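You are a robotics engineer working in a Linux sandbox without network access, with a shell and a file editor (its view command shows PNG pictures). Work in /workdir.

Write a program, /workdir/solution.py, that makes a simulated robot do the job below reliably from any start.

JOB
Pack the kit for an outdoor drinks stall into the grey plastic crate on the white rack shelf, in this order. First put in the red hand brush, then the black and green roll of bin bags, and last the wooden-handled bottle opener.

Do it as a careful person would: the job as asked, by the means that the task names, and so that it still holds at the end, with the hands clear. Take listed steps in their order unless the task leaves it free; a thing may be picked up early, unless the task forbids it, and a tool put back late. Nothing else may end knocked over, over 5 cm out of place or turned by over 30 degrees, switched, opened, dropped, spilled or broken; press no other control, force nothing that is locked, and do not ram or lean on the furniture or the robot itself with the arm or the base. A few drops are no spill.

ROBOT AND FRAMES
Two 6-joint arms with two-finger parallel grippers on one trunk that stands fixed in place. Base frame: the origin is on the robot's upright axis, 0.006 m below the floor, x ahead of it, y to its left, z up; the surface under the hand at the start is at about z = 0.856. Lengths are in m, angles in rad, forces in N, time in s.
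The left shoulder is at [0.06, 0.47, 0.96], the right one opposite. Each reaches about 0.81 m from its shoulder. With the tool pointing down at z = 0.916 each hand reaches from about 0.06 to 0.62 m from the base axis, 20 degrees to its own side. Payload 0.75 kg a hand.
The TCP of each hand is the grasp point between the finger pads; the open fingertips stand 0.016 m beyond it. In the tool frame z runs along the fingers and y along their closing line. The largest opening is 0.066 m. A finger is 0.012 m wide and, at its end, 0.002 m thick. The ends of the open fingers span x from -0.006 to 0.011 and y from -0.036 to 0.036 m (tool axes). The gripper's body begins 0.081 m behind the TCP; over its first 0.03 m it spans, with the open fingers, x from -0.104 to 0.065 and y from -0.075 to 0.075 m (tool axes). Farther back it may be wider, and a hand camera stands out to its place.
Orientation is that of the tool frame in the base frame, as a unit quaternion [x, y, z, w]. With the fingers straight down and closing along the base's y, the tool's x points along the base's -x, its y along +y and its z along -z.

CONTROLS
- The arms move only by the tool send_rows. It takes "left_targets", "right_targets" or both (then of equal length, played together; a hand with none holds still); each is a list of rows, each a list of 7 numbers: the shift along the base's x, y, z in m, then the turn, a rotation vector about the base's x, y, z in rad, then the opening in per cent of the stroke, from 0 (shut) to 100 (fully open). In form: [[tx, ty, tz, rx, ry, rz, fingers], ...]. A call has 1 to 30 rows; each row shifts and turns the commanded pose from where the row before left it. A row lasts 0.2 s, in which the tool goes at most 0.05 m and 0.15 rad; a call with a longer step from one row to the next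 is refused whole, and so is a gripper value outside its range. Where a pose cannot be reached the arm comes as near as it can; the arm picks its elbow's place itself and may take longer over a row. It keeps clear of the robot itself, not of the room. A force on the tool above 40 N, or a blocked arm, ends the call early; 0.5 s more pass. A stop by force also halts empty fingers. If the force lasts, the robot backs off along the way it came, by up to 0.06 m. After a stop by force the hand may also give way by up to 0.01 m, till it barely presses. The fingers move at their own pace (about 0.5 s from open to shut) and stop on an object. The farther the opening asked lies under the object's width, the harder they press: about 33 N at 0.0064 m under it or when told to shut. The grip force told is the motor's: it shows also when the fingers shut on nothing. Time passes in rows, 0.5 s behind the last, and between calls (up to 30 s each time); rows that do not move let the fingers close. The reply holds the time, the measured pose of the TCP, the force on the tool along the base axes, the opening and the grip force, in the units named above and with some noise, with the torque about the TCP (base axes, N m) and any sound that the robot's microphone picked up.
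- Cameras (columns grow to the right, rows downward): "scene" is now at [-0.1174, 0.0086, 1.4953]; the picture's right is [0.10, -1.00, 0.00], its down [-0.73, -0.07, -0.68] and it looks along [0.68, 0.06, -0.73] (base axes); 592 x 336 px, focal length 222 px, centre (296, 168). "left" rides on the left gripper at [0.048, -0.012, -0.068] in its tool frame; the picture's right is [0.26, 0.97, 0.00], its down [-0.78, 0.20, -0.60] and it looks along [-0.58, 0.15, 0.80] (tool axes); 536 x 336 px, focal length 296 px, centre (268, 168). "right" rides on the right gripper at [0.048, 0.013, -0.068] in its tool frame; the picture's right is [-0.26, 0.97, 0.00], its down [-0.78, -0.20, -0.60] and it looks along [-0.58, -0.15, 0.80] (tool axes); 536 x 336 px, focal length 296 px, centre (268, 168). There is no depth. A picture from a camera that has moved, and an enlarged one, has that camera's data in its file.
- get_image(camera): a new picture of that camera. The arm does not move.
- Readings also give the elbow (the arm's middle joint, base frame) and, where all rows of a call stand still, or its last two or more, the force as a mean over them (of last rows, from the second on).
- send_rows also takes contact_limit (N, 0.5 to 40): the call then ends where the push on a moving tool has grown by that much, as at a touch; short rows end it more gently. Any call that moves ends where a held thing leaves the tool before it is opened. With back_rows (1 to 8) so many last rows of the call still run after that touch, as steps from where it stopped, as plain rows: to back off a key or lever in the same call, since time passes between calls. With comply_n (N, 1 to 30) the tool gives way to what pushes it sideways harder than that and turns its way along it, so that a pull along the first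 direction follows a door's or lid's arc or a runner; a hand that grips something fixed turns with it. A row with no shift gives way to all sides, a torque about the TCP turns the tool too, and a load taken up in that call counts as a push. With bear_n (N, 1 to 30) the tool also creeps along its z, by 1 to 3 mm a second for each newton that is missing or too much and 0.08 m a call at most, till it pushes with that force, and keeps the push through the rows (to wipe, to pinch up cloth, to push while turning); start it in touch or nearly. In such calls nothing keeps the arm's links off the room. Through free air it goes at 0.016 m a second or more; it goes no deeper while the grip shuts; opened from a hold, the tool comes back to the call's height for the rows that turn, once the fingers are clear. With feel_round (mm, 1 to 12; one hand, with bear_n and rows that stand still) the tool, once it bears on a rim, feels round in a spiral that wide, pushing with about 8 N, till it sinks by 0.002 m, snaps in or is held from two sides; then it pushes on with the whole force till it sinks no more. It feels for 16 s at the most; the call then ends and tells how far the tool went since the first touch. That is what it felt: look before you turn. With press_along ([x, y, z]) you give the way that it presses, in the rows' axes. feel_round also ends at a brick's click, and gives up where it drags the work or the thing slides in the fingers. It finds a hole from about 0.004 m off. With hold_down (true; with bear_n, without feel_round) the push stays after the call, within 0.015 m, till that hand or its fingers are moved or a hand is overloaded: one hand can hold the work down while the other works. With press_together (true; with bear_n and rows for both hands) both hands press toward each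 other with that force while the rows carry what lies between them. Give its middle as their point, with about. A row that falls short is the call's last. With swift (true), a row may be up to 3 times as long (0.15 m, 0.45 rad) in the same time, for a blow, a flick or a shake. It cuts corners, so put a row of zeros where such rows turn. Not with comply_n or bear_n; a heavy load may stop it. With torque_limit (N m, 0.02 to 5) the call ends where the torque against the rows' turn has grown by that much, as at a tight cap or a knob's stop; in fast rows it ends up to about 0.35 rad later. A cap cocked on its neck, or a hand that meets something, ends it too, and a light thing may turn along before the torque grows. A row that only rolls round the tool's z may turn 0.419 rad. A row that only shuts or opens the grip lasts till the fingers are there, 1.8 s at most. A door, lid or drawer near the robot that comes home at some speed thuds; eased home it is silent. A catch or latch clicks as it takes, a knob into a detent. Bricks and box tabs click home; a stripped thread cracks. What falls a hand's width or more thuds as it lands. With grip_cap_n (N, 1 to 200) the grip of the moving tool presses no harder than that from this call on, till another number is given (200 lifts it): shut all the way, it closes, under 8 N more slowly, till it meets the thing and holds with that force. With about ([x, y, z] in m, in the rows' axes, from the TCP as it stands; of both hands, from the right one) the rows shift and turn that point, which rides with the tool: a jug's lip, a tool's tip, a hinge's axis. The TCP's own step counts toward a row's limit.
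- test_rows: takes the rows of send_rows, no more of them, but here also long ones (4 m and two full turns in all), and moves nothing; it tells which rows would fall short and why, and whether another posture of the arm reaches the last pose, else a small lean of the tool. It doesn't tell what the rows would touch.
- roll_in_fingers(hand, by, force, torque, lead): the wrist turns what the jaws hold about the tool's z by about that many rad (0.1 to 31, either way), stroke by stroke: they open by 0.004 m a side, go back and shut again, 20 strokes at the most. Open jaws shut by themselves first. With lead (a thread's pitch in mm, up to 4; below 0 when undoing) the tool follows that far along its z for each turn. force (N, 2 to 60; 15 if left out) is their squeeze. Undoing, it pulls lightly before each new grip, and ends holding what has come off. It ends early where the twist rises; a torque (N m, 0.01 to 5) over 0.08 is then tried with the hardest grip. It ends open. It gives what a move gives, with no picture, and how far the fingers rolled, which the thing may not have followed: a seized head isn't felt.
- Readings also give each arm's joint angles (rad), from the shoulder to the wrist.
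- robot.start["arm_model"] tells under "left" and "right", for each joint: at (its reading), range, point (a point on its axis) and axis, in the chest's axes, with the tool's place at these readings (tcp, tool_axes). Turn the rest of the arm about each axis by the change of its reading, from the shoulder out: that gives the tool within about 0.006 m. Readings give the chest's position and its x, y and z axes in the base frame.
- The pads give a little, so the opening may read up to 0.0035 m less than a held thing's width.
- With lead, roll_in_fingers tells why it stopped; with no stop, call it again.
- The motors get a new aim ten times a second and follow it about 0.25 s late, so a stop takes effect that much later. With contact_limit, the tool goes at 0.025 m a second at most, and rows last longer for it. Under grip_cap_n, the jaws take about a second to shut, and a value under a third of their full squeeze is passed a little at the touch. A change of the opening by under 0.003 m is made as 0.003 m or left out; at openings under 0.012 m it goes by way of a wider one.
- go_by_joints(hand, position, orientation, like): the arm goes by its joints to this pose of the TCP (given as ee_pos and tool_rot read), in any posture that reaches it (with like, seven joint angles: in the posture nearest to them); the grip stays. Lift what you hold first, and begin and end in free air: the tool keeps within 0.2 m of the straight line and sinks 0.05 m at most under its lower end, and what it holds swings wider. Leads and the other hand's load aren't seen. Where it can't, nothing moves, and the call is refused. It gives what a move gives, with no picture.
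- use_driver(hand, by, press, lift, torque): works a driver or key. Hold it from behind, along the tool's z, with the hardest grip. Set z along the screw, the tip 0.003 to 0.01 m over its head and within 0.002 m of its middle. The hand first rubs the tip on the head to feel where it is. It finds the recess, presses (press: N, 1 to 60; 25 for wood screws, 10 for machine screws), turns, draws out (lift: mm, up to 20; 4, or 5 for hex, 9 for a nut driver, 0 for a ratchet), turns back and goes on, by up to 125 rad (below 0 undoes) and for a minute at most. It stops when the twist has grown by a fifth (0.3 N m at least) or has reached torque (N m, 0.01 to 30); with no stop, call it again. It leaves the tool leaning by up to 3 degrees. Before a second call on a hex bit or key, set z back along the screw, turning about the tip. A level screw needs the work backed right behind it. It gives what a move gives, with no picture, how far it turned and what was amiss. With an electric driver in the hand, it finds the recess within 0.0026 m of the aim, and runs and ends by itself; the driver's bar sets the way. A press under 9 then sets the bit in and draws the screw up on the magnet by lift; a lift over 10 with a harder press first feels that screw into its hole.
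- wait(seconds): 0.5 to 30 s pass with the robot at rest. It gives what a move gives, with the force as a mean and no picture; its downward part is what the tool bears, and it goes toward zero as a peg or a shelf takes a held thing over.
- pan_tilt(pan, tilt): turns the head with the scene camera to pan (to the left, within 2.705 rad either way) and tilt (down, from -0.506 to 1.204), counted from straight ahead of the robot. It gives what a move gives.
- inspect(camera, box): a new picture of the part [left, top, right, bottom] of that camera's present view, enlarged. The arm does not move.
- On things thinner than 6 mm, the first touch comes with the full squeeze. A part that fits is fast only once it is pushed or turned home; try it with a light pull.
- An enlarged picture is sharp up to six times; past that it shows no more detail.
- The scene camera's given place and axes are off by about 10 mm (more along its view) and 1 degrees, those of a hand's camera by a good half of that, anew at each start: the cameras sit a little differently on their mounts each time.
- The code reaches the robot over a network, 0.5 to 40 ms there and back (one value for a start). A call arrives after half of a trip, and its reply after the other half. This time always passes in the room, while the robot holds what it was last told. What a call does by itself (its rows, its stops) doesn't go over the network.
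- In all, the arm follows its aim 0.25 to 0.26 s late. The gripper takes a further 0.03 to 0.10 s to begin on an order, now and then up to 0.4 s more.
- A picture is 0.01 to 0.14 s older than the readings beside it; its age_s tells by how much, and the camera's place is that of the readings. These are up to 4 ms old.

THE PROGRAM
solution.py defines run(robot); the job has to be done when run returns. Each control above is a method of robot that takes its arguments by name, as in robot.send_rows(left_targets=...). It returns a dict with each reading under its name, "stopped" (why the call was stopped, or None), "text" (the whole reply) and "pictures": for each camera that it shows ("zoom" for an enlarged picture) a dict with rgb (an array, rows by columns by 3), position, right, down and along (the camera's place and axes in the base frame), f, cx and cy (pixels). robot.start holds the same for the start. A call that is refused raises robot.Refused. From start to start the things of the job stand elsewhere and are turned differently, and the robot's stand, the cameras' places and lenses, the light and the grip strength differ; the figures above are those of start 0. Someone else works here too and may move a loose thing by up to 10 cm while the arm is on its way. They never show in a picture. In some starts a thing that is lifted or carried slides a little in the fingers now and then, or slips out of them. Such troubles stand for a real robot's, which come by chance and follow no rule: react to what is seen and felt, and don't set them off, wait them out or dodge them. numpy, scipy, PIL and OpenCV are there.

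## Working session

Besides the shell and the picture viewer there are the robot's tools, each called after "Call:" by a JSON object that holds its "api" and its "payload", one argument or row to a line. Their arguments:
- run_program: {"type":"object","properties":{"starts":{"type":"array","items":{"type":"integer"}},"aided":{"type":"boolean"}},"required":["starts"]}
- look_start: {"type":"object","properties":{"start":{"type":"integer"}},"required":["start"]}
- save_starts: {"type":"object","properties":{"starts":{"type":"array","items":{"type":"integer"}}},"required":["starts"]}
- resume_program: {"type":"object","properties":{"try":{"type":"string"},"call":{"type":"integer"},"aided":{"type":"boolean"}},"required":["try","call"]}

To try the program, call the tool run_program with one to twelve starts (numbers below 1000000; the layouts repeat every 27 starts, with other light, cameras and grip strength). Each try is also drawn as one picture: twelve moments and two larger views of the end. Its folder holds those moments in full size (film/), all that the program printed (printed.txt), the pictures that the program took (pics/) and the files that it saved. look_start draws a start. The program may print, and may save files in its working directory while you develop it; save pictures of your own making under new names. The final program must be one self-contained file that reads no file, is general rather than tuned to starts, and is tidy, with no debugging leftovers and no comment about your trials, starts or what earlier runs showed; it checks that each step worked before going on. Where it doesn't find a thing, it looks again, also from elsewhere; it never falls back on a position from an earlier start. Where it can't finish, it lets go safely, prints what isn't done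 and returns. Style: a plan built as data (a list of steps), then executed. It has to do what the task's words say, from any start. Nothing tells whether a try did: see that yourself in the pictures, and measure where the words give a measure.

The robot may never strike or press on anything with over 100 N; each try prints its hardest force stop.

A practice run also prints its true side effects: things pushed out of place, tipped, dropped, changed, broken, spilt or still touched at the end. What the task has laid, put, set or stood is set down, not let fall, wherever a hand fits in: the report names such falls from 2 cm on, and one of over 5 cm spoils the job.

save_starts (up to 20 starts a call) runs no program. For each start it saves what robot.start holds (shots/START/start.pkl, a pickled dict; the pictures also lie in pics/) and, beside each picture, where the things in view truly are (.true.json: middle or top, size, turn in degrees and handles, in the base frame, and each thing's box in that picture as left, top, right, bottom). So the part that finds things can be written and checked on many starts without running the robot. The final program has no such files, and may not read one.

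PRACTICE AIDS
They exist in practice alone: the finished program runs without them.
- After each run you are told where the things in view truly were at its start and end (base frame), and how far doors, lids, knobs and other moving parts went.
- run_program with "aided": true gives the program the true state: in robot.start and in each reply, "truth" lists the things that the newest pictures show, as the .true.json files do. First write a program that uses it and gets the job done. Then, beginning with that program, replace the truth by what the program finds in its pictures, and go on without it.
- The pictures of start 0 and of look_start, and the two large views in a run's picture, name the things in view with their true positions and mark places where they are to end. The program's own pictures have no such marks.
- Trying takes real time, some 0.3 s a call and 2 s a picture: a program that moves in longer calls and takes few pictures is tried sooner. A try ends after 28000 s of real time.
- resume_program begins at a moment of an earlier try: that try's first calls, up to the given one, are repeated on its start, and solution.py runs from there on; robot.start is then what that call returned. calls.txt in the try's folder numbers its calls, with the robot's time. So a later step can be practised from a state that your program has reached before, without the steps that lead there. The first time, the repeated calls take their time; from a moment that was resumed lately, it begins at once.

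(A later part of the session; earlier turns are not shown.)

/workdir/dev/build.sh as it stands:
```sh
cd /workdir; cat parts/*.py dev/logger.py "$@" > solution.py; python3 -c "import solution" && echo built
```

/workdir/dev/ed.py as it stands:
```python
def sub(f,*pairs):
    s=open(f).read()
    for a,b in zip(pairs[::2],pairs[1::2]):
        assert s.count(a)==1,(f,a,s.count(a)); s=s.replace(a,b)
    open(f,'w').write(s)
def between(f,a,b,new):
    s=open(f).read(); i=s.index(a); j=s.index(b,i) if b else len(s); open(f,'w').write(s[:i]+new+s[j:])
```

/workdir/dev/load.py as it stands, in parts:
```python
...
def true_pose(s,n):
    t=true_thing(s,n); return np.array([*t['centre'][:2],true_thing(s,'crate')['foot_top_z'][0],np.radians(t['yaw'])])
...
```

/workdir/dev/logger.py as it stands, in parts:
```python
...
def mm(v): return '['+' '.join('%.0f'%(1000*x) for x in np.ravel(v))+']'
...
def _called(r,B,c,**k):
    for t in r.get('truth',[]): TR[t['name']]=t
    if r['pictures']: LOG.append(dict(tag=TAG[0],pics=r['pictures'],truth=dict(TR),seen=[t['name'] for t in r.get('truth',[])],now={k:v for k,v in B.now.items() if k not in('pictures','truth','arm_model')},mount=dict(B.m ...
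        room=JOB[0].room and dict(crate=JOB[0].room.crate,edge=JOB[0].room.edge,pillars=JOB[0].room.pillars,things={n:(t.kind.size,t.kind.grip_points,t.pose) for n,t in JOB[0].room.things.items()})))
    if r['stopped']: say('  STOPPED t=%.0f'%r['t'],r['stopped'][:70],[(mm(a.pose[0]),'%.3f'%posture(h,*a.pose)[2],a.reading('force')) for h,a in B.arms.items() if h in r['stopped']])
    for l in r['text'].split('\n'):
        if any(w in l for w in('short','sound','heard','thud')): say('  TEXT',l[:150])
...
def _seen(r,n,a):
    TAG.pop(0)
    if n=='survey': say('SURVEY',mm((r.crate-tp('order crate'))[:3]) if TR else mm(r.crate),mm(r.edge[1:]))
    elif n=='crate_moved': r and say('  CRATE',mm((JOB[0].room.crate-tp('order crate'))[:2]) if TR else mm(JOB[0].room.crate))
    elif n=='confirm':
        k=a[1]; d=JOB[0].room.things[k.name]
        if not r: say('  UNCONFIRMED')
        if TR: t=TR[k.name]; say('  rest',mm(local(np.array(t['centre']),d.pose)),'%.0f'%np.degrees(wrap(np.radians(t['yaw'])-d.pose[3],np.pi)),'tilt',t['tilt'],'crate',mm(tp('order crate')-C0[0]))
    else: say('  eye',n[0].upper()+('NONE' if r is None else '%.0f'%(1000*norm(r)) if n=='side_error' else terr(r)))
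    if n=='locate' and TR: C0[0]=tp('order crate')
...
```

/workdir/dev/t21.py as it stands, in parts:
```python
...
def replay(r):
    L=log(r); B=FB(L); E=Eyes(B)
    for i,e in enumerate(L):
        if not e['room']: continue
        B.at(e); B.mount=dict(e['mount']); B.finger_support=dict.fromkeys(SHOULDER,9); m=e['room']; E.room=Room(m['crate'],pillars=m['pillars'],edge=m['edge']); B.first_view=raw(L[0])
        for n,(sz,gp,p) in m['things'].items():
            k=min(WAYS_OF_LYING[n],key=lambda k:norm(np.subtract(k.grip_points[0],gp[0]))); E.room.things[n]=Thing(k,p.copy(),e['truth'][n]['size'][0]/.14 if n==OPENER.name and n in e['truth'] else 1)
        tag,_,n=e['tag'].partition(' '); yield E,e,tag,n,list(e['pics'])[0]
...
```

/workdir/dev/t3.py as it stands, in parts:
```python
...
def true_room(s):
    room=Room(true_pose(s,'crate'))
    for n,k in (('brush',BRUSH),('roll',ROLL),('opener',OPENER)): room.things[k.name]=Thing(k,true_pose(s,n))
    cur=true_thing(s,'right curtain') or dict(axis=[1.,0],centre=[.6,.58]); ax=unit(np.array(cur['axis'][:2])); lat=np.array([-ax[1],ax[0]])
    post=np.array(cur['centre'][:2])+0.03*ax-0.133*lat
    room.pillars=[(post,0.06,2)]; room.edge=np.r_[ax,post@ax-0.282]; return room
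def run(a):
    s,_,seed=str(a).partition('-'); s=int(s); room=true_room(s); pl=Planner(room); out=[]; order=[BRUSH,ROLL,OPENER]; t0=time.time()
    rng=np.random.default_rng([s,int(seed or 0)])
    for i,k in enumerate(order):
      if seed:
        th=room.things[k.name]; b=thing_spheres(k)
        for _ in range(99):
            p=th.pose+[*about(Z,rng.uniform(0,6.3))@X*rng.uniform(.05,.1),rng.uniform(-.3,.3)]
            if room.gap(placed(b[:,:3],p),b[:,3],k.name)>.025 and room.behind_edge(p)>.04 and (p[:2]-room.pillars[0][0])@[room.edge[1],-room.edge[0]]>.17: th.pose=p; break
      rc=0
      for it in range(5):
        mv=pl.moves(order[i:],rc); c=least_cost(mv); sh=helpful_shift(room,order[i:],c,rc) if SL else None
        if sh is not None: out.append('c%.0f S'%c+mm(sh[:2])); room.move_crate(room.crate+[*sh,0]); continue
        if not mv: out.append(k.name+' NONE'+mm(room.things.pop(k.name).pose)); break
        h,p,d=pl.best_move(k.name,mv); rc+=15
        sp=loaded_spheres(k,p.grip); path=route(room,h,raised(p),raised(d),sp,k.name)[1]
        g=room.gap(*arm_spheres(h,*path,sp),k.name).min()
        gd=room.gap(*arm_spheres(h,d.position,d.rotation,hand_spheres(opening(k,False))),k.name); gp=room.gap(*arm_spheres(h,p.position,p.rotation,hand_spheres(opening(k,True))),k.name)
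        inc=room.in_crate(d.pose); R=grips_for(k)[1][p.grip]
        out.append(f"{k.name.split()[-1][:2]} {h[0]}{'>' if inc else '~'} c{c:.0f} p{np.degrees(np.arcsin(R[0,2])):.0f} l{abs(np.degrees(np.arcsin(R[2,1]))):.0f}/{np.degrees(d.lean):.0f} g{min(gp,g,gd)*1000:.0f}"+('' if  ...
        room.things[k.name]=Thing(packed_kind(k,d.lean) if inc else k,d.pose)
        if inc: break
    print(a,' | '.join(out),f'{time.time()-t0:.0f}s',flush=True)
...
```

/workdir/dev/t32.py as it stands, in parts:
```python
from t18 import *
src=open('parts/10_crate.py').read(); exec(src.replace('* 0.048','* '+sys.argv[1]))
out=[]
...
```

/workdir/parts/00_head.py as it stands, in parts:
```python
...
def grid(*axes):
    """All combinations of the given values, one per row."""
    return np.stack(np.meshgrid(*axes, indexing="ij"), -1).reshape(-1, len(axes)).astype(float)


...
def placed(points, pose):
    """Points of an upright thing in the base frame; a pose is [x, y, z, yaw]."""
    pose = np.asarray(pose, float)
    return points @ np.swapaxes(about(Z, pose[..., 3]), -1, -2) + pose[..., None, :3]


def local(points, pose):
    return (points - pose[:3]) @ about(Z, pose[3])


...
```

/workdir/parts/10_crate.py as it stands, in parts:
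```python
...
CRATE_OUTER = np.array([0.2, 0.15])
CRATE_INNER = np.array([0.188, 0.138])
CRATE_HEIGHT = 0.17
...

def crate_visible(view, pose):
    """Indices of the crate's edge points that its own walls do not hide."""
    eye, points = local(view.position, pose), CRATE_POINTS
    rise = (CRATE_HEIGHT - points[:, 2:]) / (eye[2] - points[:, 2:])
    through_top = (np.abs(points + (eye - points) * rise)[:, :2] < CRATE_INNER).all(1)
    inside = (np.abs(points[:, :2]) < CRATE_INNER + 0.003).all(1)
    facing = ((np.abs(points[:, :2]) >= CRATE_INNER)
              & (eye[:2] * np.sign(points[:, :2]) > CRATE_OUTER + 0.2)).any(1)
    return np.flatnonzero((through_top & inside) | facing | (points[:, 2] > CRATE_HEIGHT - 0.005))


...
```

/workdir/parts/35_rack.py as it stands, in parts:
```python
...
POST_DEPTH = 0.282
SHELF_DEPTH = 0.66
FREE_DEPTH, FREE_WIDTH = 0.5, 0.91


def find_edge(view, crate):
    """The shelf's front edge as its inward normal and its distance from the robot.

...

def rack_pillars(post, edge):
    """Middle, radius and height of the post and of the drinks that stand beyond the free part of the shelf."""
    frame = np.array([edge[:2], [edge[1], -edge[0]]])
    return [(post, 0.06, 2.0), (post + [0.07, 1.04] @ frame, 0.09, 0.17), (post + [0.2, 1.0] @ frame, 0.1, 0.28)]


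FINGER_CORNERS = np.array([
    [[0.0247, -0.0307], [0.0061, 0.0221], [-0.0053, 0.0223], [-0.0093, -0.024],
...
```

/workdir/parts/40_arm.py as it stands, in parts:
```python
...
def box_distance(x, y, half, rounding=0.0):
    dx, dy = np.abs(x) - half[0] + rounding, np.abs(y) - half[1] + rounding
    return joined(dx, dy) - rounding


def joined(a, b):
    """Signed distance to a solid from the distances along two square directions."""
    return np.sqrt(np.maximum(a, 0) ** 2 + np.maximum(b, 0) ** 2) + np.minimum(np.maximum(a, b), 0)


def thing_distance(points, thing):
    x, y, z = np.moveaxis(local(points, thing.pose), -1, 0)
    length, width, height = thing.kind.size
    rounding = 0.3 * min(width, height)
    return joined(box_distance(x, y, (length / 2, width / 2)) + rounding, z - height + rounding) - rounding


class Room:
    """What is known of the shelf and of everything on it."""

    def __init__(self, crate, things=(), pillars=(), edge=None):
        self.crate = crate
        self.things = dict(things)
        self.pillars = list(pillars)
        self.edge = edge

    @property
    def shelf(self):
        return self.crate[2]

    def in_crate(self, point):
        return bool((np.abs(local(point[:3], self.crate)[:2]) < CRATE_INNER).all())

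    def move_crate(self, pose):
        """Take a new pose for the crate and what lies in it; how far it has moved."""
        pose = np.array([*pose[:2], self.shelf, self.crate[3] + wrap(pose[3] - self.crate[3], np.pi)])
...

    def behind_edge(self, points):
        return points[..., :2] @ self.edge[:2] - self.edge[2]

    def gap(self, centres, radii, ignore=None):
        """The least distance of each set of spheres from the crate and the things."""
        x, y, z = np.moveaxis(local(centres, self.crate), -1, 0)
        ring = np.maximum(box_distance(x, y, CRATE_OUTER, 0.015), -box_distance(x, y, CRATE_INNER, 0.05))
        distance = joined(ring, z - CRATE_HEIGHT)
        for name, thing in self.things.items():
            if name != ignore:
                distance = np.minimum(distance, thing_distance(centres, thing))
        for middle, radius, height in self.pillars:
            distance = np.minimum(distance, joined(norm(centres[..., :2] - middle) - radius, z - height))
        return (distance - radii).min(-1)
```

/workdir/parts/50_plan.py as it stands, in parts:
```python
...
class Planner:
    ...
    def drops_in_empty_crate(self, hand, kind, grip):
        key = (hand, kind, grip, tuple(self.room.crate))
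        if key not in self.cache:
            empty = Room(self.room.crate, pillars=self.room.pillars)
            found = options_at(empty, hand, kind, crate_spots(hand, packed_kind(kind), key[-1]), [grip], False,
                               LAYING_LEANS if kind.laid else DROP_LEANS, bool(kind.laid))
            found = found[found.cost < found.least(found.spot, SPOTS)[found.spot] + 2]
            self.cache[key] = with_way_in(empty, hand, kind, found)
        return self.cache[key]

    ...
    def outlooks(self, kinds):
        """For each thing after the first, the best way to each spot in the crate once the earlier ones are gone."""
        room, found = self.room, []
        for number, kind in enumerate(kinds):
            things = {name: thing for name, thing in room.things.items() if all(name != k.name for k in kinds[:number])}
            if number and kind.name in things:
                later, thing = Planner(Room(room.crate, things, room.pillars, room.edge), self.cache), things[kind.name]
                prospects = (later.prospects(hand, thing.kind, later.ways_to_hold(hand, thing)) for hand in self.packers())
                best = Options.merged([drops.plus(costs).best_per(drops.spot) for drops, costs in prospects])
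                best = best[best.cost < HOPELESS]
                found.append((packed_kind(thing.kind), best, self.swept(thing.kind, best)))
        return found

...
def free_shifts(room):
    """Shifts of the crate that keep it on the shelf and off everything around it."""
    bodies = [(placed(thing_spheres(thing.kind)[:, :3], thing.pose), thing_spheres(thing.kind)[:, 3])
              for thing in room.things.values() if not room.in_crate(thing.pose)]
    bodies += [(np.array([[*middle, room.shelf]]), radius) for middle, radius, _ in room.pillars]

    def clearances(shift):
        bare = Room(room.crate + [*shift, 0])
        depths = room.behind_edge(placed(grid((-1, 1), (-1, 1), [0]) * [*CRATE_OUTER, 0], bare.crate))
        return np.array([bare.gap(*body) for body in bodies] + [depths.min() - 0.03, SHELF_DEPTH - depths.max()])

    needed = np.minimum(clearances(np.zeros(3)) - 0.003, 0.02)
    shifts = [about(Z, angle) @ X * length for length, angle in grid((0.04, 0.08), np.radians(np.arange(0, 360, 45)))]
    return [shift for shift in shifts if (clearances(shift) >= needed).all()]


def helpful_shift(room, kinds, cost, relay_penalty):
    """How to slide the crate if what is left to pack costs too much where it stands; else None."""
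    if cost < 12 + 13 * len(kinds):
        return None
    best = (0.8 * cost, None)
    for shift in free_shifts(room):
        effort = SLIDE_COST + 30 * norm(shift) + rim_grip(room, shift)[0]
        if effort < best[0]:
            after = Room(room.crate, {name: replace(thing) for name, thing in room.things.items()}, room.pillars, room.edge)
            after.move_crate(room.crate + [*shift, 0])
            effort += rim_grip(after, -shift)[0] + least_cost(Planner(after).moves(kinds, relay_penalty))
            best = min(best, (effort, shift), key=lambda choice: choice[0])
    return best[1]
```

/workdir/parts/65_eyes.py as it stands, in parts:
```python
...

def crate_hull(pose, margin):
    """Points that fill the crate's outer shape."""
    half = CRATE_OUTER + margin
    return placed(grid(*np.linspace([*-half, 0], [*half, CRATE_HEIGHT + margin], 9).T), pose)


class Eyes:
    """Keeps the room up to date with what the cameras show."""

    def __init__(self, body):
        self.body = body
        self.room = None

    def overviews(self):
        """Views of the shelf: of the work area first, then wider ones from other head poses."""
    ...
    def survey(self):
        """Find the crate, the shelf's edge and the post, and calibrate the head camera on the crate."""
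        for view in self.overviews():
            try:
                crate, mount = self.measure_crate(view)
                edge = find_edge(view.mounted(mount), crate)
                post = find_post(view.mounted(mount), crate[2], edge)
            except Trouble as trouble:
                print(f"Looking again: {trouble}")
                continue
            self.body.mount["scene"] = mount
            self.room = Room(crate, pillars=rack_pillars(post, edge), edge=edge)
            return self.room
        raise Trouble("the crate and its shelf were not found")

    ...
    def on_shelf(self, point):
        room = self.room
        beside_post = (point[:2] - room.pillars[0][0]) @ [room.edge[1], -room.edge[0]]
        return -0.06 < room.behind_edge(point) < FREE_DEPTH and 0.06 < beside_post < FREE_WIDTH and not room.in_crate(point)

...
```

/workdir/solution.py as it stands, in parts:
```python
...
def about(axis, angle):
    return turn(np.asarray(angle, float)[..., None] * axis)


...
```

View /tmp/a.png

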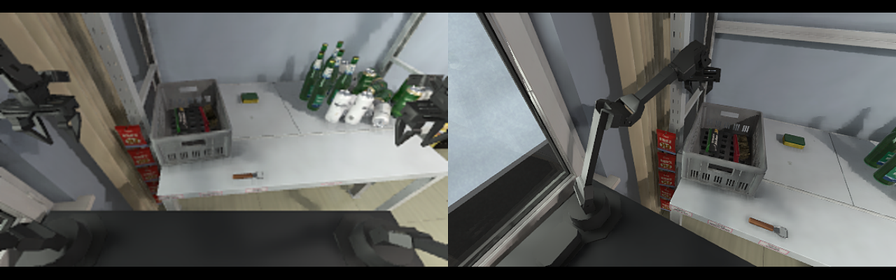

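```bash
cd /workdir && export OMP_NUM_THREADS=1 OPENBLAS_NUM_THREADS=1 && grep -n "pillars" parts/*.py dev/{t3,t21,logger}.py | cut -c1-150; cat > /tmp/e.py <<'E'
import sys; sys.path.insert(0,'dev')
from ed import *
between('parts/35_rack.py','def rack_pillars','FINGER_CORNERS =','''def rack_pose(post, shelf, edge):
    """The rack's frame: it stands at the post, with x pointing into the shelf."""
    return np.array([*post, shelf, np.arctan2(edge[1], edge[0])])


''')
sub('parts/35_rack.py','FREE_DEPTH, FREE_WIDTH = 0.5, 0.91\n','''FREE_DEPTH, FREE_WIDTH = 0.5, 0.91
# Rounded boxes in the rack's frame (x, y, half sizes, rounding, height): post, side frame, cans and bottles.
FIXTURES = ((0.0, 0.0, (0.06, 0.06), 0.06, 2.0), (0.2, 0.0, (0.2, 0.035), 0.0, 2.0),
            (0.12, -1.16, (0.09, 0.2), 0.033, 0.17), (0.3, -1.1, (0.15, 0.195), 0.036, 0.28))
''')
between('parts/40_arm.py','    def __init__(self, crate, things','    @property\n    def shelf','''    def __init__(self, crate, rack, things=()):
        self.crate, self.rack = crate, rack
        self.things = dict(things)

''')
between('parts/40_arm.py','    def behind_edge',None,'''    def behind_edge(self, points):
        return local(points[..., :3], self.rack)[..., 0] + POST_DEPTH

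    def crate_distance(self, points):
        x, y, z = np.moveaxis(local(points, self.crate), -1, 0)
        ring = np.maximum(box_distance(x, y, CRATE_OUTER, 0.015), -box_distance(x, y, CRATE_INNER, 0.05))
        return joined(ring, z - CRATE_HEIGHT)

    def rack_distance(self, points):
        x, y, z = np.moveaxis(local(points, self.rack).astype(np.float32), -1, 0)
        return np.min([joined(box_distance(x - x0, y - y0, half, rounding), z - height)
                       for x0, y0, half, rounding, height in FIXTURES], 0)

    def gap(self, centres, radii, ignore=None):
        """The least distance of each set of spheres from the crate, the rack and the things."""
        distance = np.minimum(self.crate_distance(centres), self.rack_distance(centres))
        for name, thing in self.things.items():
            if name != ignore:
                distance = np.minimum(distance, thing_distance(centres, thing))
        return (distance - radii).min(-1)
''')
sub('parts/50_plan.py','Room(self.room.crate, pillars=self.room.pillars)','Room(self.room.crate, self.room.rack)',
'Room(room.crate, things, room.pillars, room.edge)','Room(room.crate, room.rack, things)',
'Room(room.crate, {name: replace(thing) for name, thing in room.things.items()}, room.pillars, room.edge)','Room(room.crate, room.rack, {name: replace(thing) for name, thing in room.things.items()})',
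'''    bodies += [(np.array([[*middle, room.shelf]]), radius) for middle, radius, _ in room.pillars]
''','',
'''        bare = Room(room.crate + [*shift, 0])
        depths = room.behind_edge(placed(grid((-1, 1), (-1, 1), [0]) * [*CRATE_OUTER, 0], bare.crate))
        return np.array([bare.gap(*body) for body in bodies] + [depths.min() - 0.03, SHELF_DEPTH - depths.max()])
''','''        after = Room(room.crate + [*shift, 0], room.rack)
        hull = crate_hull(after.crate, 0)
        depths = room.behind_edge(hull)
        return np.array([(after.crate_distance(centres) - radii).min() for centres, radii in bodies]
                        + [room.rack_distance(hull).min(), depths.min() - 0.03, SHELF_DEPTH - depths.max()])
''')
s=open('parts/65_eyes.py').read(); i=s.index('def crate_hull'); j=s.index('class Eyes'); hull=s[i:j]; open('parts/65_eyes.py','w').write(s[:i]+s[j:])
sub('parts/10_crate.py','def crate_visible',hull+'def crate_visible')
sub('parts/65_eyes.py','Room(crate, pillars=rack_pillars(post, edge), edge=edge)','Room(crate, rack_pose(post, crate[2], edge))',
'(point[:2] - room.pillars[0][0]) @ [room.edge[1], -room.edge[0]]','-local(point, room.rack)[1]')
sub('dev/t3.py',"room=Room(true_pose(s,'crate'))","room=Room(true_pose(s,'crate'),None)","room.pillars=[(post,0.06,2)]; room.edge=np.r_[ax,post@ax-0.282]","room.rack=rack_pose(post,room.shelf,ax)","(p[:2]-room.pillars[0][0])@[room.edge[1],-room.edge[0]]","-local(p[:3],room.rack)[1]")
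sub('dev/t21.py',"Room(m['crate'],pillars=m['pillars'],edge=m['edge'])","Room(m['crate'],m['rack'] if 'rack' in m else rack_pose(m['pillars'][0][0],m['crate'][2],m['edge']))")
sub('dev/logger.py',"edge=JOB[0].room.edge,pillars=JOB[0].room.pillars","rack=JOB[0].room.rack","mm(r.edge[1:])","mm(r.rack)")
E
python3 /tmp/e.py; sh dev/build.sh; SL=1 python3 dev/t3.py 4 22 24 11
```

```text
parts/35_rack.py:50:def rack_pillars(post, edge):
parts/40_arm.py:114:    def __init__(self, crate, things=(), pillars=(), edge=None):
parts/40_arm.py:117:        self.pillars = list(pillars)
parts/40_arm.py:148:        for middle, radius, height in self.pillars:
parts/50_plan.py:180:            empty = Room(self.room.crate, pillars=self.room.pillars)
parts/50_plan.py:225:                later, thing = Planner(Room(room.crate, things, room.pillars, room.edge), self.cache), things[kind.name]
parts/50_plan.py:394:    bodies += [(np.array([[*middle, room.shelf]]), radius) for middle, radius, _ in room.pillars]
parts/50_plan.py:414:            after = Room(room.crate, {name: replace(thing) for name, thing in room.things.items()}, room.pillars, room.edge)
parts/65_eyes.py:41:            self.room = Room(crate, pillars=rack_pillars(post, edge), edge=edge)
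parts/65_eyes.py:75:        beside_post = (point[:2] - room.pillars[0][0]) @ [room.edge[1], -room.edge[0]]
dev/t3.py:8:    room.pillars=[(post,0.06,2)]; room.edge=np.r_[ax,post@ax-0.282]; return room
dev/t3.py:17:            if room.gap(placed(b[:,:3],p),b[:,3],k.name)>.025 and room.behind_edge(p)>.04 and (p[:2]-room.pillars[0][0])@[room.edge[1],-r
dev/t21.py:6:        B.at(e); B.mount=dict(e['mount']); B.finger_support=dict.fromkeys(SHOULDER,9); m=e['room']; E.room=Room(m['crate'],pillars=m['pil
dev/logger.py:21:        room=JOB[0].room and dict(crate=JOB[0].room.crate,edge=JOB[0].room.edge,pillars=JOB[0].room.pillars,things={n:(t.kind.size,t.
builtmultiprocessing.pool.RemoteTraceback: 
"""
Traceback (most recent call last):
  File "/workdir/dev/t3.py", line 20, in run
    mv=pl.moves(order[i:],rc); c=least_cost(mv); sh=helpful_shift(room,order[i:],c,rc) if SL else None
  File "/workdir/parts/50_plan.py", line 261, in moves
    thing, outlooks, found = self.room.things[kinds[0].name], self.outlooks(kinds), []
                                                              ~~~~~~~~~~~~~^^^^^^^
  File "/workdir/parts/50_plan.py", line 227, in outlooks
    best = Options.merged([drops.plus(costs).best_per(drops.spot) for drops, costs in prospects])
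                                                                                      ^^^^^^^^^
  File "/workdir/parts/50_plan.py", line 226, in <genexpr>
    prospects = (later.prospects(hand, thing.kind, later.ways_to_hold(hand, thing)) for hand in self.packers())
                                                   ~~~~~~~~~~~~~~~~~~^^^^^^^^^^^^^
  File "/workdir/parts/50_plan.py", line 203, in ways_to_hold
    spots, spot_cost = relay_spots(room, kind)
                       ~~~~~~~~~~~^^^^^^^^^^^^
  File "/workdir/parts/50_plan.py", line 154, in relay_spots
    run_out = depth / (np.abs(about(Z, spots[:, 3])[:, :2, 1] @ room.edge[:2]) + 0.01)
                                                                ^^^^^^^^^
AttributeError: 'Room' object has no attribute 'edge'
"""

The above exception was the direct cause of the following exception:

Traceback (most recent call last):
  File "/workdir/dev/t3.py", line 34, in <module>
    with Pool(2) as P: P.map(run,sys.argv[1:] or range(27),1)
                       ~~~~~^^^^^^^^^^^^^^^^^^^^^^^^^^^^^^^^^
AttributeError: 'Room' object has no attribute 'edge'
```

```bash
cd /workdir && export OMP_NUM_THREADS=1 OPENBLAS_NUM_THREADS=1 && python3 - <<'E'
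import sys; sys.path.insert(0,'dev')
from ed import *
sub('parts/50_plan.py','np.abs(about(Z, spots[:, 3])[:, :2, 1] @ room.edge[:2])','np.abs(np.sin(spots[:, 3] - room.rack[3]))')
E
sh dev/build.sh; SL=1 python3 dev/t3.py 4 22 24 11; python3 -m pyflakes solution.py 2>&1 | head -5
```

```text
built
22 c181 S[-80 0] | br l> c64 p0 l9/-43 g18 | ba r~ c60 p20 l0/0 g19 e112@90 | ba l> c50 p-30 l34/26 g7 | op r~ c21 p0 l0/0 g32 e72@68 | op l> c13 p-30 l9/0 g9 34s
24 c106 S[28 28] | br l> c23 p10 l0/37 g26 | ba r~ c21 p0 l0/0 g31 e135@68 | ba l> c12 p-40 l9/0 g18 | op l> c6 p10 l9/-9 g14 78s
4 c93 S[57 57] | br l> c46 p-10 l0/32 g26 | ba r~ c43 p0 l0/0 g24 e67@45 | ba l> c29 p-20 l0/26 g9 | op l> c11 p10 l0/-9 g4 128s
11 br l> c59 p30 l9/-37 g19 | ba r~ c54 p10 l0/0 g25 e112@90 | ba l> c40 p-30 l34/9 g6 | op r~ c18 p-20 l0/0 g35 e72@67 | op l> c9 p30 l9/-9 g9 82s
python3.13: No module named pyflakes
```

Call:
{"api": "run_program", "payload": {
  "starts": [120,121,122,123,124,125,126,127,128,129,130,131],
  "aided": true
}}

```text
start 120: the program ran to its end; ended at 359 s after 222 calls; force stops 0; side effects: none; picture: runs/015_start120/film.png
truly, at the start (base frame, m): hand brush middle [0.425, 0.229, 0.884], turned 87.0 degrees; order crate middle [0.699, 0.171, 0.93], turned -18.0 degrees; roll of bin bags middle [0.444, -0.305, 0.872], turned -118.0 degrees; bottle opener middle [0.394, -0.124, 0.852], turned 179.0 degrees; ring pull middle [0.638, -0.542, 1.009], turned to -0.0 degrees (shut 0.0, open 85.0); ring pull middle [0.609, -0.637, 1.009], turned to -0.0 degrees (shut 0.0, open 85.0); wheat beer can middle [0.639, -0.542, 0.929], turned -106.0 degrees; wheat beer can middle [0.61, -0.637, 0.929], turned -114.0 degrees
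truly, at the end (base frame, m): hand brush middle [0.717, 0.162, 0.875], turned -163.0 degrees; order crate middle [0.699, 0.171, 0.93], turned -18.0 degrees; roll of bin bags middle [0.664, 0.275, 0.882], turned 163.0 degrees; bottle opener middle [0.615, 0.219, 0.864], turned 179.0 degrees; right curtain middle [0.611, 0.589, 1.204], slid to 0.6446 (shut 0.0, open 0.806); ring pull middle [0.609, -0.637, 1.009], turned to -0.0 degrees (shut 0.0, open 85.0); ring pull middle [0.638, -0.542, 1.009], turned to -0.0 degrees (shut 0.0, open 85.0)
truly, parts that move: ring pull turns from 0 (shut) to 85 (open) degrees: -0 at the start, -0 to -0 on the way, -0 at the end; ring pull turns from 0 (shut) to 85 (open) degrees: -0 at the start, -0 to -0 on the way, -0 at the end; right curtain slides from 0 (shut) to 806 (open) mm: 644.6 at the start, 644.6 to 644.6 on the way, 644.6 at the end; ring pull turns from 0 (shut) to 85 (open) degrees: -0 at the start, -0 to -0 on the way, -0 at the end; ring pull turns from 0 (shut) to 85 (open) degrees: -0 at the start, -0 to -0 on the way, -0 at the end
Looking again: the roll of bin bags does not lie as it was seen
Looking again: stopped in row 10 (left hand): the held thing left the tool; the commanded pose is now the measured one
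The brush, the bin bags and the opener are in the crate.

start 121: the program ran to its end; ended at 284 s after 161 calls; force stops 2, the hardest at 40 N; side effects: order crate was pushed out of place; picture: runs/015_start121/film.png
truly, at the start (base frame, m): hand brush middle [0.283, 0.192, 0.881], turned -64.0 degrees; order crate middle [0.562, 0.122, 0.927], turned -93.0 degrees; roll of bin bags middle [0.567, -0.249, 0.868], turned 171.0 degrees; bottle opener middle [0.3, -0.074, 0.849], turned 74.0 degrees; right curtain middle [0.459, 0.596, 1.201], slid to 0.6446 (shut 0.0, open 0.806); bean packet middle [0.476, 0.464, 0.902], turned -85.0 degrees; ring pull middle [0.671, -0.514, 1.005], turned to -0.0 degrees (shut 0.0, open 85.0); ring pull middle [0.657, -0.613, 1.005], turned to -0.0 degrees (shut 0.0, open 85.0); bean packet middle [0.476, 0.464, 0.757], turned -79.0 degrees; wheat beer can middle [0.672, -0.514, 0.925], turned -97.0 degrees
truly, at the end (base frame, m): hand brush middle [0.632, 0.173, 0.872], turned 78.0 degrees; order crate middle [0.542, 0.194, 0.927], turned -108.0 degrees; roll of bin bags middle [0.513, 0.273, 0.88], turned 44.0 degrees; bottle opener middle [0.508, 0.124, 0.861], turned 75.0 degrees; right curtain middle [0.459, 0.596, 1.201], slid to 0.6446 (shut 0.0, open 0.806); bean packet middle [0.476, 0.463, 0.902], turned -63.0 degrees
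truly, parts that move: right curtain slides from 0 (shut) to 806 (open) mm: 644.6 at the start, 644.6 to 644.6 on the way, 644.6 at the end; ring pull turns from 0 (shut) to 85 (open) degrees: -0 at the start, -0 to -0 on the way, -0 at the end; ring pull turns from 0 (shut) to 85 (open) degrees: -0 at the start, -0 to -0 on the way, -0 at the end; ring pull turns from 0 (shut) to 85 (open) degrees: -0 at the start, -0 to -0 on the way, -0 at the end
Looking again: stopped in row 1 (right hand): the force on the tool passed its limit at 40 N (the readings are from after the stop); the commanded pose is now the measured one
The brush, the bin bags and the opener are in the crate.

start 122: the program ran to its end; ended at 268 s after 160 calls; force stops 0; side effects: none; picture: runs/015_start122/film.png
truly, at the start (base frame, m): hand brush middle [0.351, 0.182, 0.888], turned 89.0 degrees; order crate middle [0.615, 0.085, 0.934], turned -11.0 degrees; roll of bin bags middle [0.404, -0.305, 0.876], turned 119.0 degrees; bottle opener middle [0.319, -0.109, 0.856], turned 89.0 degrees; right curtain middle [0.527, 0.535, 1.208], slid to 0.6446 (shut 0.0, open 0.806); bean packet middle [0.529, 0.402, 0.909], turned -91.0 degrees; ring pull middle [0.606, -0.592, 1.013], turned to -0.0 degrees (shut 0.0, open 85.0); ring pull middle [0.58, -0.689, 1.013], turned to -0.0 degrees (shut 0.0, open 85.0); wheat beer can middle [0.607, -0.593, 0.933], turned -103.0 degrees; crown cap middle [0.719, -0.544, 1.123], turned -77.0 degrees; wheat beer can middle [0.581, -0.689, 0.933], turned -111.0 degrees
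truly, at the end (base frame, m): hand brush middle [0.591, 0.002, 0.879], turned 173.0 degrees; order crate middle [0.615, 0.085, 0.934], turned -11.0 degrees; roll of bin bags middle [0.628, 0.109, 0.886], turned 141.0 degrees; bottle opener middle [0.52, 0.118, 0.868], turned 156.0 degrees; right curtain middle [0.527, 0.535, 1.208], slid to 0.6446 (shut 0.0, open 0.806); bean packet middle [0.529, 0.402, 0.909], turned -91.0 degrees; ring pull middle [0.606, -0.592, 1.013], turned to -0.0 degrees (shut 0.0, open 85.0); ring pull middle [0.58, -0.689, 1.013], turned to -0.0 degrees (shut 0.0, open 85.0)
truly, parts that move: right curtain slides from 0 (shut) to 806 (open) mm: 644.6 at the start, 644.6 to 644.6 on the way, 644.6 at the end; ring pull turns from 0 (shut) to 85 (open) degrees: -0 at the start, -0 to -0 on the way, -0 at the end; ring pull turns from 0 (shut) to 85 (open) degrees: -0 at the start, -0 to -0 on the way, -0 at the end; ring pull turns from 0 (shut) to 85 (open) degrees: -0 at the start, -0 to -0 on the way, -0 at the end; ring pull turns from 0 (shut) to 85 (open) degrees: -0 at the start, -0 to -0 on the way, -0 at the end; ring pull turns from 0 (shut) to 85 (open) degrees: -0 at the start, -0 to -0 on the way, -0 at the end; ring pull turns from 0 (shut) to 85 (open) degrees: -0 at the start, -0 to -0 on the way, -0 at the end
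Looking again: the roll of bin bags does not lie as it was seen
The brush, the bin bags and the opener are in the crate.

start 123: the program ran to its end; ended at 258 s after 149 calls; force stops 0; side effects: none; picture: runs/015_start123/film.png
truly, at the start (base frame, m): hand brush middle [0.295, 0.18, 0.884], turned -87.0 degrees; order crate middle [0.513, 0.023, 0.93], turned -90.0 degrees; roll of bin bags middle [0.448, -0.305, 0.871], turned 128.0 degrees; bottle opener middle [0.29, -0.158, 0.852], turned 103.0 degrees; right curtain middle [0.537, 0.538, 1.204], slid to 0.6446 (shut 0.0, open 0.806); bean packet middle [0.536, 0.404, 0.905], turned -92.0 degrees
truly, at the end (base frame, m): hand brush middle [0.437, -0.001, 0.875], turned -90.0 degrees; order crate middle [0.512, 0.023, 0.93], turned -90.0 degrees; roll of bin bags middle [0.604, -0.023, 0.883], turned 89.0 degrees; bottle opener middle [0.526, -0.019, 0.864], turned 90.0 degrees; right curtain middle [0.537, 0.538, 1.204], slid to 0.6446 (shut 0.0, open 0.806); bean packet middle [0.536, 0.404, 0.905], turned -92.0 degrees; ring pull middle [0.599, -0.591, 1.009], turned to -0.0 degrees (shut 0.0, open 85.0)
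truly, parts that move: right curtain slides from 0 (shut) to 806 (open) mm: 644.6 at the start, 644.6 to 644.6 on the way, 644.6 at the end; ring pull turns from 0 (shut) to 85 (open) degrees: -0 at the start, -0 to -0 on the way, -0 at the end; ring pull turns from 0 (shut) to 85 (open) degrees: -0 at the start, -0 to -0 on the way, -0 at the end; ring pull turns from 0 (shut) to 85 (open) degrees: -0 at the start, -0 to -0 on the way, -0 at the end
Looking again: stopped in row 10 (right hand): the held thing left the tool; the commanded pose is now the measured one
Looking again: the bottle opener does not lie as it was seen
Looking again: the bottle opener does not lie as it was seen
The brush, the bin bags and the opener are in the crate.

start 124: the program ran to its end; ended at 358 s after 212 calls; force stops 0; side effects: none; picture: runs/015_start124/film.png
truly, at the start (base frame, m): hand brush middle [0.287, 0.168, 0.881], turned 67.0 degrees; order crate middle [0.55, 0.07, 0.927], turned 102.0 degrees; roll of bin bags middle [0.384, -0.322, 0.868], turned 34.0 degrees; bottle opener middle [0.294, -0.097, 0.849], turned -137.0 degrees; right curtain middle [0.458, 0.559, 1.201], slid to 0.6446 (shut 0.0, open 0.806); bean packet middle [0.47, 0.426, 0.902], turned -87.0 degrees
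truly, at the end (base frame, m): hand brush middle [0.601, 0.088, 0.872], turned -80.0 degrees; order crate middle [0.55, 0.07, 0.927], turned 102.0 degrees; roll of bin bags middle [0.508, 0.006, 0.88], turned -94.0 degrees; bottle opener middle [0.471, 0.159, 0.861], turned 70.0 degrees; right curtain middle [0.458, 0.559, 1.201], slid to 0.6446 (shut 0.0, open 0.806); bean packet middle [0.47, 0.426, 0.902], turned -87.0 degrees; ring pull middle [0.63, -0.558, 1.006], turned to -0.0 degrees (shut 0.0, open 85.0)
truly, parts that move: right curtain slides from 0 (shut) to 806 (open) mm: 644.6 at the start, 644.6 to 644.6 on the way, 644.6 at the end; ring pull turns from 0 (shut) to 85 (open) degrees: -0 at the start, -0 to -0 on the way, -0 at the end; ring pull turns from 0 (shut) to 85 (open) degrees: -0 at the start, -0 to -0 on the way, -0 at the end; ring pull turns from 0 (shut) to 85 (open) degrees: -0 at the start, -0 to -0 on the way, -0 at the end
Looking again: the hand brush does not lie as it was seen
Looking again: the hand brush does not lie as it was seen
The brush, the bin bags and the opener are in the crate.

start 125: the program ran to its end; ended at 64 s after 49 calls; force stops 0; side effects: none; picture: runs/015_start125/film.png
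truly, at the start (base frame, m): hand brush middle [0.258, 0.092, 0.886], turned 104.0 degrees; order crate middle [0.522, 0.127, 0.932], turned 6.0 degrees; roll of bin bags middle [0.596, -0.286, 0.874], turned 4.0 degrees; bottle opener middle [0.302, -0.169, 0.855], turned 18.0 degrees; right curtain middle [0.463, 0.553, 1.206], slid to 0.6446 (shut 0.0, open 0.806); bean packet middle [0.474, 0.421, 0.907], turned -87.0 degrees; ring pull middle [0.618, -0.566, 1.011], turned to -0.0 degrees (shut 0.0, open 85.0); ring pull middle [0.6, -0.664, 1.011], turned to -0.0 degrees (shut 0.0, open 85.0); wheat beer can middle [0.619, -0.566, 0.931], turned -99.0 degrees; wheat beer can middle [0.601, -0.665, 0.931], turned -107.0 degrees; crown cap middle [0.728, -0.51, 1.121], turned -73.0 degrees; bean packet middle [0.474, 0.421, 0.762], turned -81.0 degrees
truly, at the end (base frame, m): hand brush middle [0.258, 0.092, 0.886], turned 104.0 degrees; order crate middle [0.522, 0.127, 0.932], turned 6.0 degrees; roll of bin bags middle [0.596, -0.286, 0.874], turned 4.0 degrees; bottle opener middle [0.302, -0.169, 0.855], turned 18.0 degrees; right curtain middle [0.463, 0.553, 1.206], slid to 0.6446 (shut 0.0, open 0.806); bean packet middle [0.474, 0.421, 0.907], turned -87.0 degrees; ring pull middle [0.618, -0.566, 1.011], turned to -0.0 degrees (shut 0.0, open 85.0); ring pull middle [0.6, -0.664, 1.011], turned to -0.0 degrees (shut 0.0, open 85.0)
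truly, parts that move: right curtain slides from 0 (shut) to 806 (open) mm: 644.6 at the start, 644.6 to 644.6 on the way, 644.6 at the end; ring pull turns from 0 (shut) to 85 (open) degrees: -0 at the start, -0 to -0 on the way, -0 at the end; ring pull turns from 0 (shut) to 85 (open) degrees: -0 at the start, -0 to -0 on the way, -0 at the end
Looking again: the crate is not to be seen clearly
Looking again: the crate is not to be seen clearly
Looking again: the crate is not to be seen clearly
Looking again: the crate is not to be seen clearly
Stopped: the crate and its shelf were not found. Not done: find the crate; put the hand brush into the crate; put the roll of bin bags into the crate; put the bottle opener into the crate; leave the crate in its place

start 126: the program ran to its end; ended at 327 s after 200 calls; force stops 0; side effects: none; picture: runs/015_start126/film.png
truly, at the start (base frame, m): hand brush middle [0.296, 0.179, 0.882], turned 109.0 degrees; order crate middle [0.564, 0.005, 0.929], turned 93.0 degrees; roll of bin bags middle [0.513, -0.391, 0.87], turned -62.0 degrees; bottle opener middle [0.262, -0.072, 0.85], turned -51.0 degrees; right curtain middle [0.464, 0.533, 1.203], slid to 0.6446 (shut 0.0, open 0.806); bean packet middle [0.47, 0.399, 0.904], turned -89.0 degrees
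truly, at the end (base frame, m): hand brush middle [0.65, 0.018, 0.874], turned 89.0 degrees; order crate middle [0.566, 0.005, 0.929], turned 93.0 degrees; roll of bin bags middle [0.561, -0.016, 0.882], turned -118.0 degrees; bottle opener middle [0.552, 0.1, 0.862], turned -146.0 degrees; right curtain middle [0.464, 0.533, 1.203], slid to 0.6446 (shut 0.0, open 0.806); bean packet middle [0.47, 0.399, 0.904], turned -89.0 degrees; ring pull middle [0.579, -0.592, 1.007], turned to -0.0 degrees (shut 0.0, open 85.0); wheat beer can middle [0.58, -0.592, 0.927], turned -101.0 degrees
truly, parts that move: right curtain slides from 0 (shut) to 806 (open) mm: 644.6 at the start, 644.6 to 644.6 on the way, 644.6 at the end; ring pull turns from 0 (shut) to 85 (open) degrees: -0 at the start, -0 to -0 on the way, -0 at the end; ring pull turns from 0 (shut) to 85 (open) degrees: -0 at the start, -0 to -0 on the way, -0 at the end; ring pull turns from 0 (shut) to 85 (open) degrees: -0 at the start, -0 to -0 on the way, -0 at the end; ring pull turns from 0 (shut) to 85 (open) degrees: -0 at the start, -0 to -0 on the way, -0 at the end
Looking again: the bottle opener is not in the fingers
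The brush, the bin bags and the opener are in the crate.

start 127: the program ran to its end; ended at 249 s after 97 calls; force stops 0; side effects: none; picture: runs/015_start127/film.png
truly, at the start (base frame, m): hand brush middle [0.357, 0.172, 0.895], turned -53.0 degrees; order crate middle [0.647, 0.164, 0.941], turned 96.0 degrees; roll of bin bags middle [0.672, -0.241, 0.883], turned 92.0 degrees; bottle opener middle [0.415, -0.107, 0.864], turned 70.0 degrees; right curtain middle [0.567, 0.578, 1.215], slid to 0.6446 (shut 0.0, open 0.806); bean packet middle [0.579, 0.445, 0.916], turned -87.0 degrees
truly, at the end (base frame, m): hand brush middle [0.654, 0.133, 0.886], turned 66.0 degrees; order crate middle [0.644, 0.165, 0.941], turned 96.0 degrees; roll of bin bags middle [0.733, -0.169, 0.883], turned 97.0 degrees; bottle opener middle [0.415, -0.107, 0.864], turned 70.0 degrees; right curtain middle [0.567, 0.578, 1.215], slid to 0.6446 (shut 0.0, open 0.806); bean packet middle [0.579, 0.445, 0.916], turned -87.0 degrees
truly, parts that move: right curtain slides from 0 (shut) to 806 (open) mm: 644.6 at the start, 644.6 to 644.6 on the way, 644.6 at the end; ring pull turns from 0 (shut) to 85 (open) degrees: -0 at the start, -0 to -0 on the way, -0 at the end
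Looking again: the roll of bin bags does not lie as it was seen
Looking again: neither hand can move the roll of bin bags from where it lies
Looking again: neither hand can move the roll of bin bags from where it lies
Looking again: neither hand can move the roll of bin bags from where it lies
Looking again: neither hand can move the roll of bin bags from where it lies
Looking again: neither hand can move the roll of bin bags from where it lies
Looking again: neither hand can move the roll of bin bags from where it lies
Looking again: neither hand can move the roll of bin bags from where it lies
Looking again: neither hand can move the roll of bin bags from where it lies
Looking again: neither hand can move the roll of bin bags from where it lies
Looking again: neither hand can move the roll of bin bags from where it lies
Looking again: neither hand can move the roll of bin bags from where it lies
Looking again: neither hand can move the roll of bin bags from where it lies
Looking again: neither hand can move the roll of bin bags from where it lies
Stopped: the roll of bin bags is still outside the crate. Not done: put the roll of bin bags into the crate; put the bottle opener into the crate; leave the crate in its place

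start 128: the program ran to its end; ended at 360 s after 225 calls; force stops 1, the hardest at 58 N; side effects: none; picture: runs/015_start128/film.png
truly, at the start (base frame, m): hand brush middle [0.259, 0.122, 0.886], turned 80.0 degrees; order crate middle [0.608, 0.076, 0.932], turned 13.0 degrees; roll of bin bags middle [0.474, -0.393, 0.873], turned 34.0 degrees; bottle opener middle [0.298, -0.246, 0.853], turned 110.0 degrees; right curtain middle [0.497, 0.514, 1.206], slid to 0.6446 (shut 0.0, open 0.806); bean packet middle [0.498, 0.381, 0.907], turned -91.0 degrees
truly, at the end (base frame, m): hand brush middle [0.611, -0.015, 0.877], turned -166.0 degrees; order crate middle [0.607, 0.077, 0.932], turned 13.0 degrees; roll of bin bags middle [0.617, 0.126, 0.885], turned 162.0 degrees; bottle opener middle [0.516, 0.068, 0.865], turned 175.0 degrees; right curtain middle [0.497, 0.514, 1.206], slid to 0.6446 (shut 0.0, open 0.806); bean packet middle [0.498, 0.381, 0.907], turned -91.0 degrees; ring pull middle [0.573, -0.614, 1.01], turned to -0.0 degrees (shut 0.0, open 85.0); wheat beer can middle [0.574, -0.614, 0.93], turned -103.0 degrees
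truly, parts that move: right curtain slides from 0 (shut) to 806 (open) mm: 644.6 at the start, 644.6 to 644.6 on the way, 644.6 at the end; ring pull turns from 0 (shut) to 85 (open) degrees: -0 at the start, -0 to -0 on the way, -0 at the end; ring pull turns from 0 (shut) to 85 (open) degrees: -0 at the start, -0 to -0 on the way, -0 at the end; ring pull turns from 0 (shut) to 85 (open) degrees: -0 at the start, -0 to -0 on the way, -0 at the end; ring pull turns from 0 (shut) to 85 (open) degrees: -0 at the start, -0 to -0 on the way, -0 at the end; ring pull turns from 0 (shut) to 85 (open) degrees: -0 at the start, -0 to -0 on the way, -0 at the end
Looking again: stopped in row 1 (right hand): the force on the tool passed its limit at 58 N (the readings are from after the stop); the commanded pose is now the measured one
The brush, the bin bags and the opener are in the crate.

start 129: the program ran to its end; ended at 229 s after 134 calls; force stops 0; side effects: none; picture: runs/015_start129/film.png
truly, at the start (base frame, m): hand brush middle [0.313, 0.162, 0.886], turned -85.0 degrees; order crate middle [0.542, 0.064, 0.933], turned 91.0 degrees; roll of bin bags middle [0.361, -0.368, 0.874], turned 119.0 degrees; bottle opener middle [0.296, -0.076, 0.854], turned 65.0 degrees; right curtain middle [0.556, 0.499, 1.207], slid to 0.6446 (shut 0.0, open 0.806); bean packet middle [0.551, 0.366, 0.908], turned -94.0 degrees
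truly, at the end (base frame, m): hand brush middle [0.605, 0.078, 0.878], turned 94.0 degrees; order crate middle [0.541, 0.064, 0.933], turned 91.0 degrees; roll of bin bags middle [0.509, 0.003, 0.886], turned -105.0 degrees; bottle opener middle [0.497, 0.154, 0.866], turned 64.0 degrees; right curtain middle [0.556, 0.499, 1.207], slid to 0.6446 (shut 0.0, open 0.806); bean packet middle [0.551, 0.366, 0.908], turned -94.0 degrees; ring pull middle [0.58, -0.631, 1.011], turned to -0.0 degrees (shut 0.0, open 85.0)
truly, parts that move: right curtain slides from 0 (shut) to 806 (open) mm: 644.6 at the start, 644.6 to 644.6 on the way, 644.6 at the end; ring pull turns from 0 (shut) to 85 (open) degrees: -0 at the start, -0 to -0 on the way, -0 at the end; ring pull turns from 0 (shut) to 85 (open) degrees: -0 at the start, -0 to -0 on the way, -0 at the end; ring pull turns from 0 (shut) to 85 (open) degrees: -0 at the start, -0 to -0 on the way, -0 at the end
Looking again: the roll of bin bags does not lie as it was seen
The brush, the bin bags and the opener are in the crate.

start 130: the program ran to its end; ended at 415 s after 229 calls; force stops 0; side effects: none; picture: runs/015_start130/film.png
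truly, at the start (base frame, m): hand brush middle [0.362, 0.244, 0.884], turned -70.0 degrees; order crate middle [0.691, 0.171, 0.93], turned 77.0 degrees; roll of bin bags middle [0.539, -0.187, 0.872], turned 41.0 degrees; bottle opener middle [0.374, -0.111, 0.852], turned 79.0 degrees; ring pull middle [0.641, -0.517, 1.009], turned to -0.0 degrees (shut 0.0, open 85.0); ring pull middle [0.614, -0.613, 1.009], turned to -0.0 degrees (shut 0.0, open 85.0); wheat beer can middle [0.642, -0.517, 0.929], turned -104.0 degrees; wheat beer can middle [0.615, -0.613, 0.929], turned -112.0 degrees
truly, at the end (base frame, m): hand brush middle [0.748, 0.166, 0.875], turned 80.0 degrees; order crate middle [0.679, 0.173, 0.93], turned 77.0 degrees; roll of bin bags middle [0.645, 0.214, 0.884], turned -86.0 degrees; bottle opener middle [0.594, 0.047, 0.864], turned 168.0 degrees; right curtain middle [0.582, 0.612, 1.204], slid to 0.6446 (shut 0.0, open 0.806); ring pull middle [0.614, -0.613, 1.009], turned to -0.0 degrees (shut 0.0, open 85.0); ring pull middle [0.641, -0.517, 1.009], turned to -0.0 degrees (shut 0.0, open 85.0); bean packet middle [0.581, 0.479, 0.905], turned -92.0 degrees
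truly, parts that move: ring pull turns from 0 (shut) to 85 (open) degrees: -0 at the start, -0 to -0 on the way, -0 at the end; ring pull turns from 0 (shut) to 85 (open) degrees: -0 at the start, -0 to -0 on the way, -0 at the end; right curtain slides from 0 (shut) to 806 (open) mm: 644.6 at the start, 644.6 to 644.6 on the way, 644.6 at the end; ring pull turns from 0 (shut) to 85 (open) degrees: -0 at the start, -0 to -0 on the way, -0 at the end; ring pull turns from 0 (shut) to 85 (open) degrees: -0 at the start, -0 to -0 on the way, -0 at the end
The brush, the bin bags and the opener are in the crate.

start 131: the program ran to its end; ended at 194 s after 113 calls; force stops 0; side effects: none; picture: runs/015_start131/film.png
truly, at the start (base frame, m): hand brush middle [0.268, 0.18, 0.887], turned -81.0 degrees; order crate middle [0.511, -0.03, 0.933], turned -88.0 degrees; roll of bin bags middle [0.466, -0.353, 0.874], turned 81.0 degrees; bottle opener middle [0.297, -0.088, 0.855], turned -106.0 degrees; right curtain middle [0.487, 0.544, 1.207], slid to 0.6446 (shut 0.0, open 0.806); bean packet middle [0.493, 0.41, 0.908], turned -89.0 degrees; bean packet middle [0.493, 0.41, 0.763], turned -83.0 degrees
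truly, at the end (base frame, m): hand brush middle [0.43, -0.051, 0.878], turned -90.0 degrees; order crate middle [0.511, -0.03, 0.933], turned -88.0 degrees; roll of bin bags middle [0.599, -0.061, 0.886], turned 91.0 degrees; bottle opener middle [0.524, -0.093, 0.867], turned -88.0 degrees; right curtain middle [0.487, 0.544, 1.207], slid to 0.6446 (shut 0.0, open 0.806); bean packet middle [0.493, 0.41, 0.908], turned -89.0 degrees; ring pull middle [0.603, -0.581, 1.011], turned to -0.0 degrees (shut 0.0, open 85.0); ring pull middle [0.581, -0.678, 1.011], turned to -0.0 degrees (shut 0.0, open 85.0)
truly, parts that move: right curtain slides from 0 (shut) to 806 (open) mm: 644.6 at the start, 644.6 to 644.6 on the way, 644.6 at the end; ring pull turns from 0 (shut) to 85 (open) degrees: -0 at the start, -0 to -0 on the way, -0 at the end; ring pull turns from 0 (shut) to 85 (open) degrees: -0 at the start, -0 to -0 on the way, -0 at the end; ring pull turns from 0 (shut) to 85 (open) degrees: -0 at the start, -0 to -0 on the way, -0 at the end; ring pull turns from 0 (shut) to 85 (open) degrees: -0 at the start, -0 to -0 on the way, -0 at the end
The brush, the bin bags and the opener are in the crate.
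```

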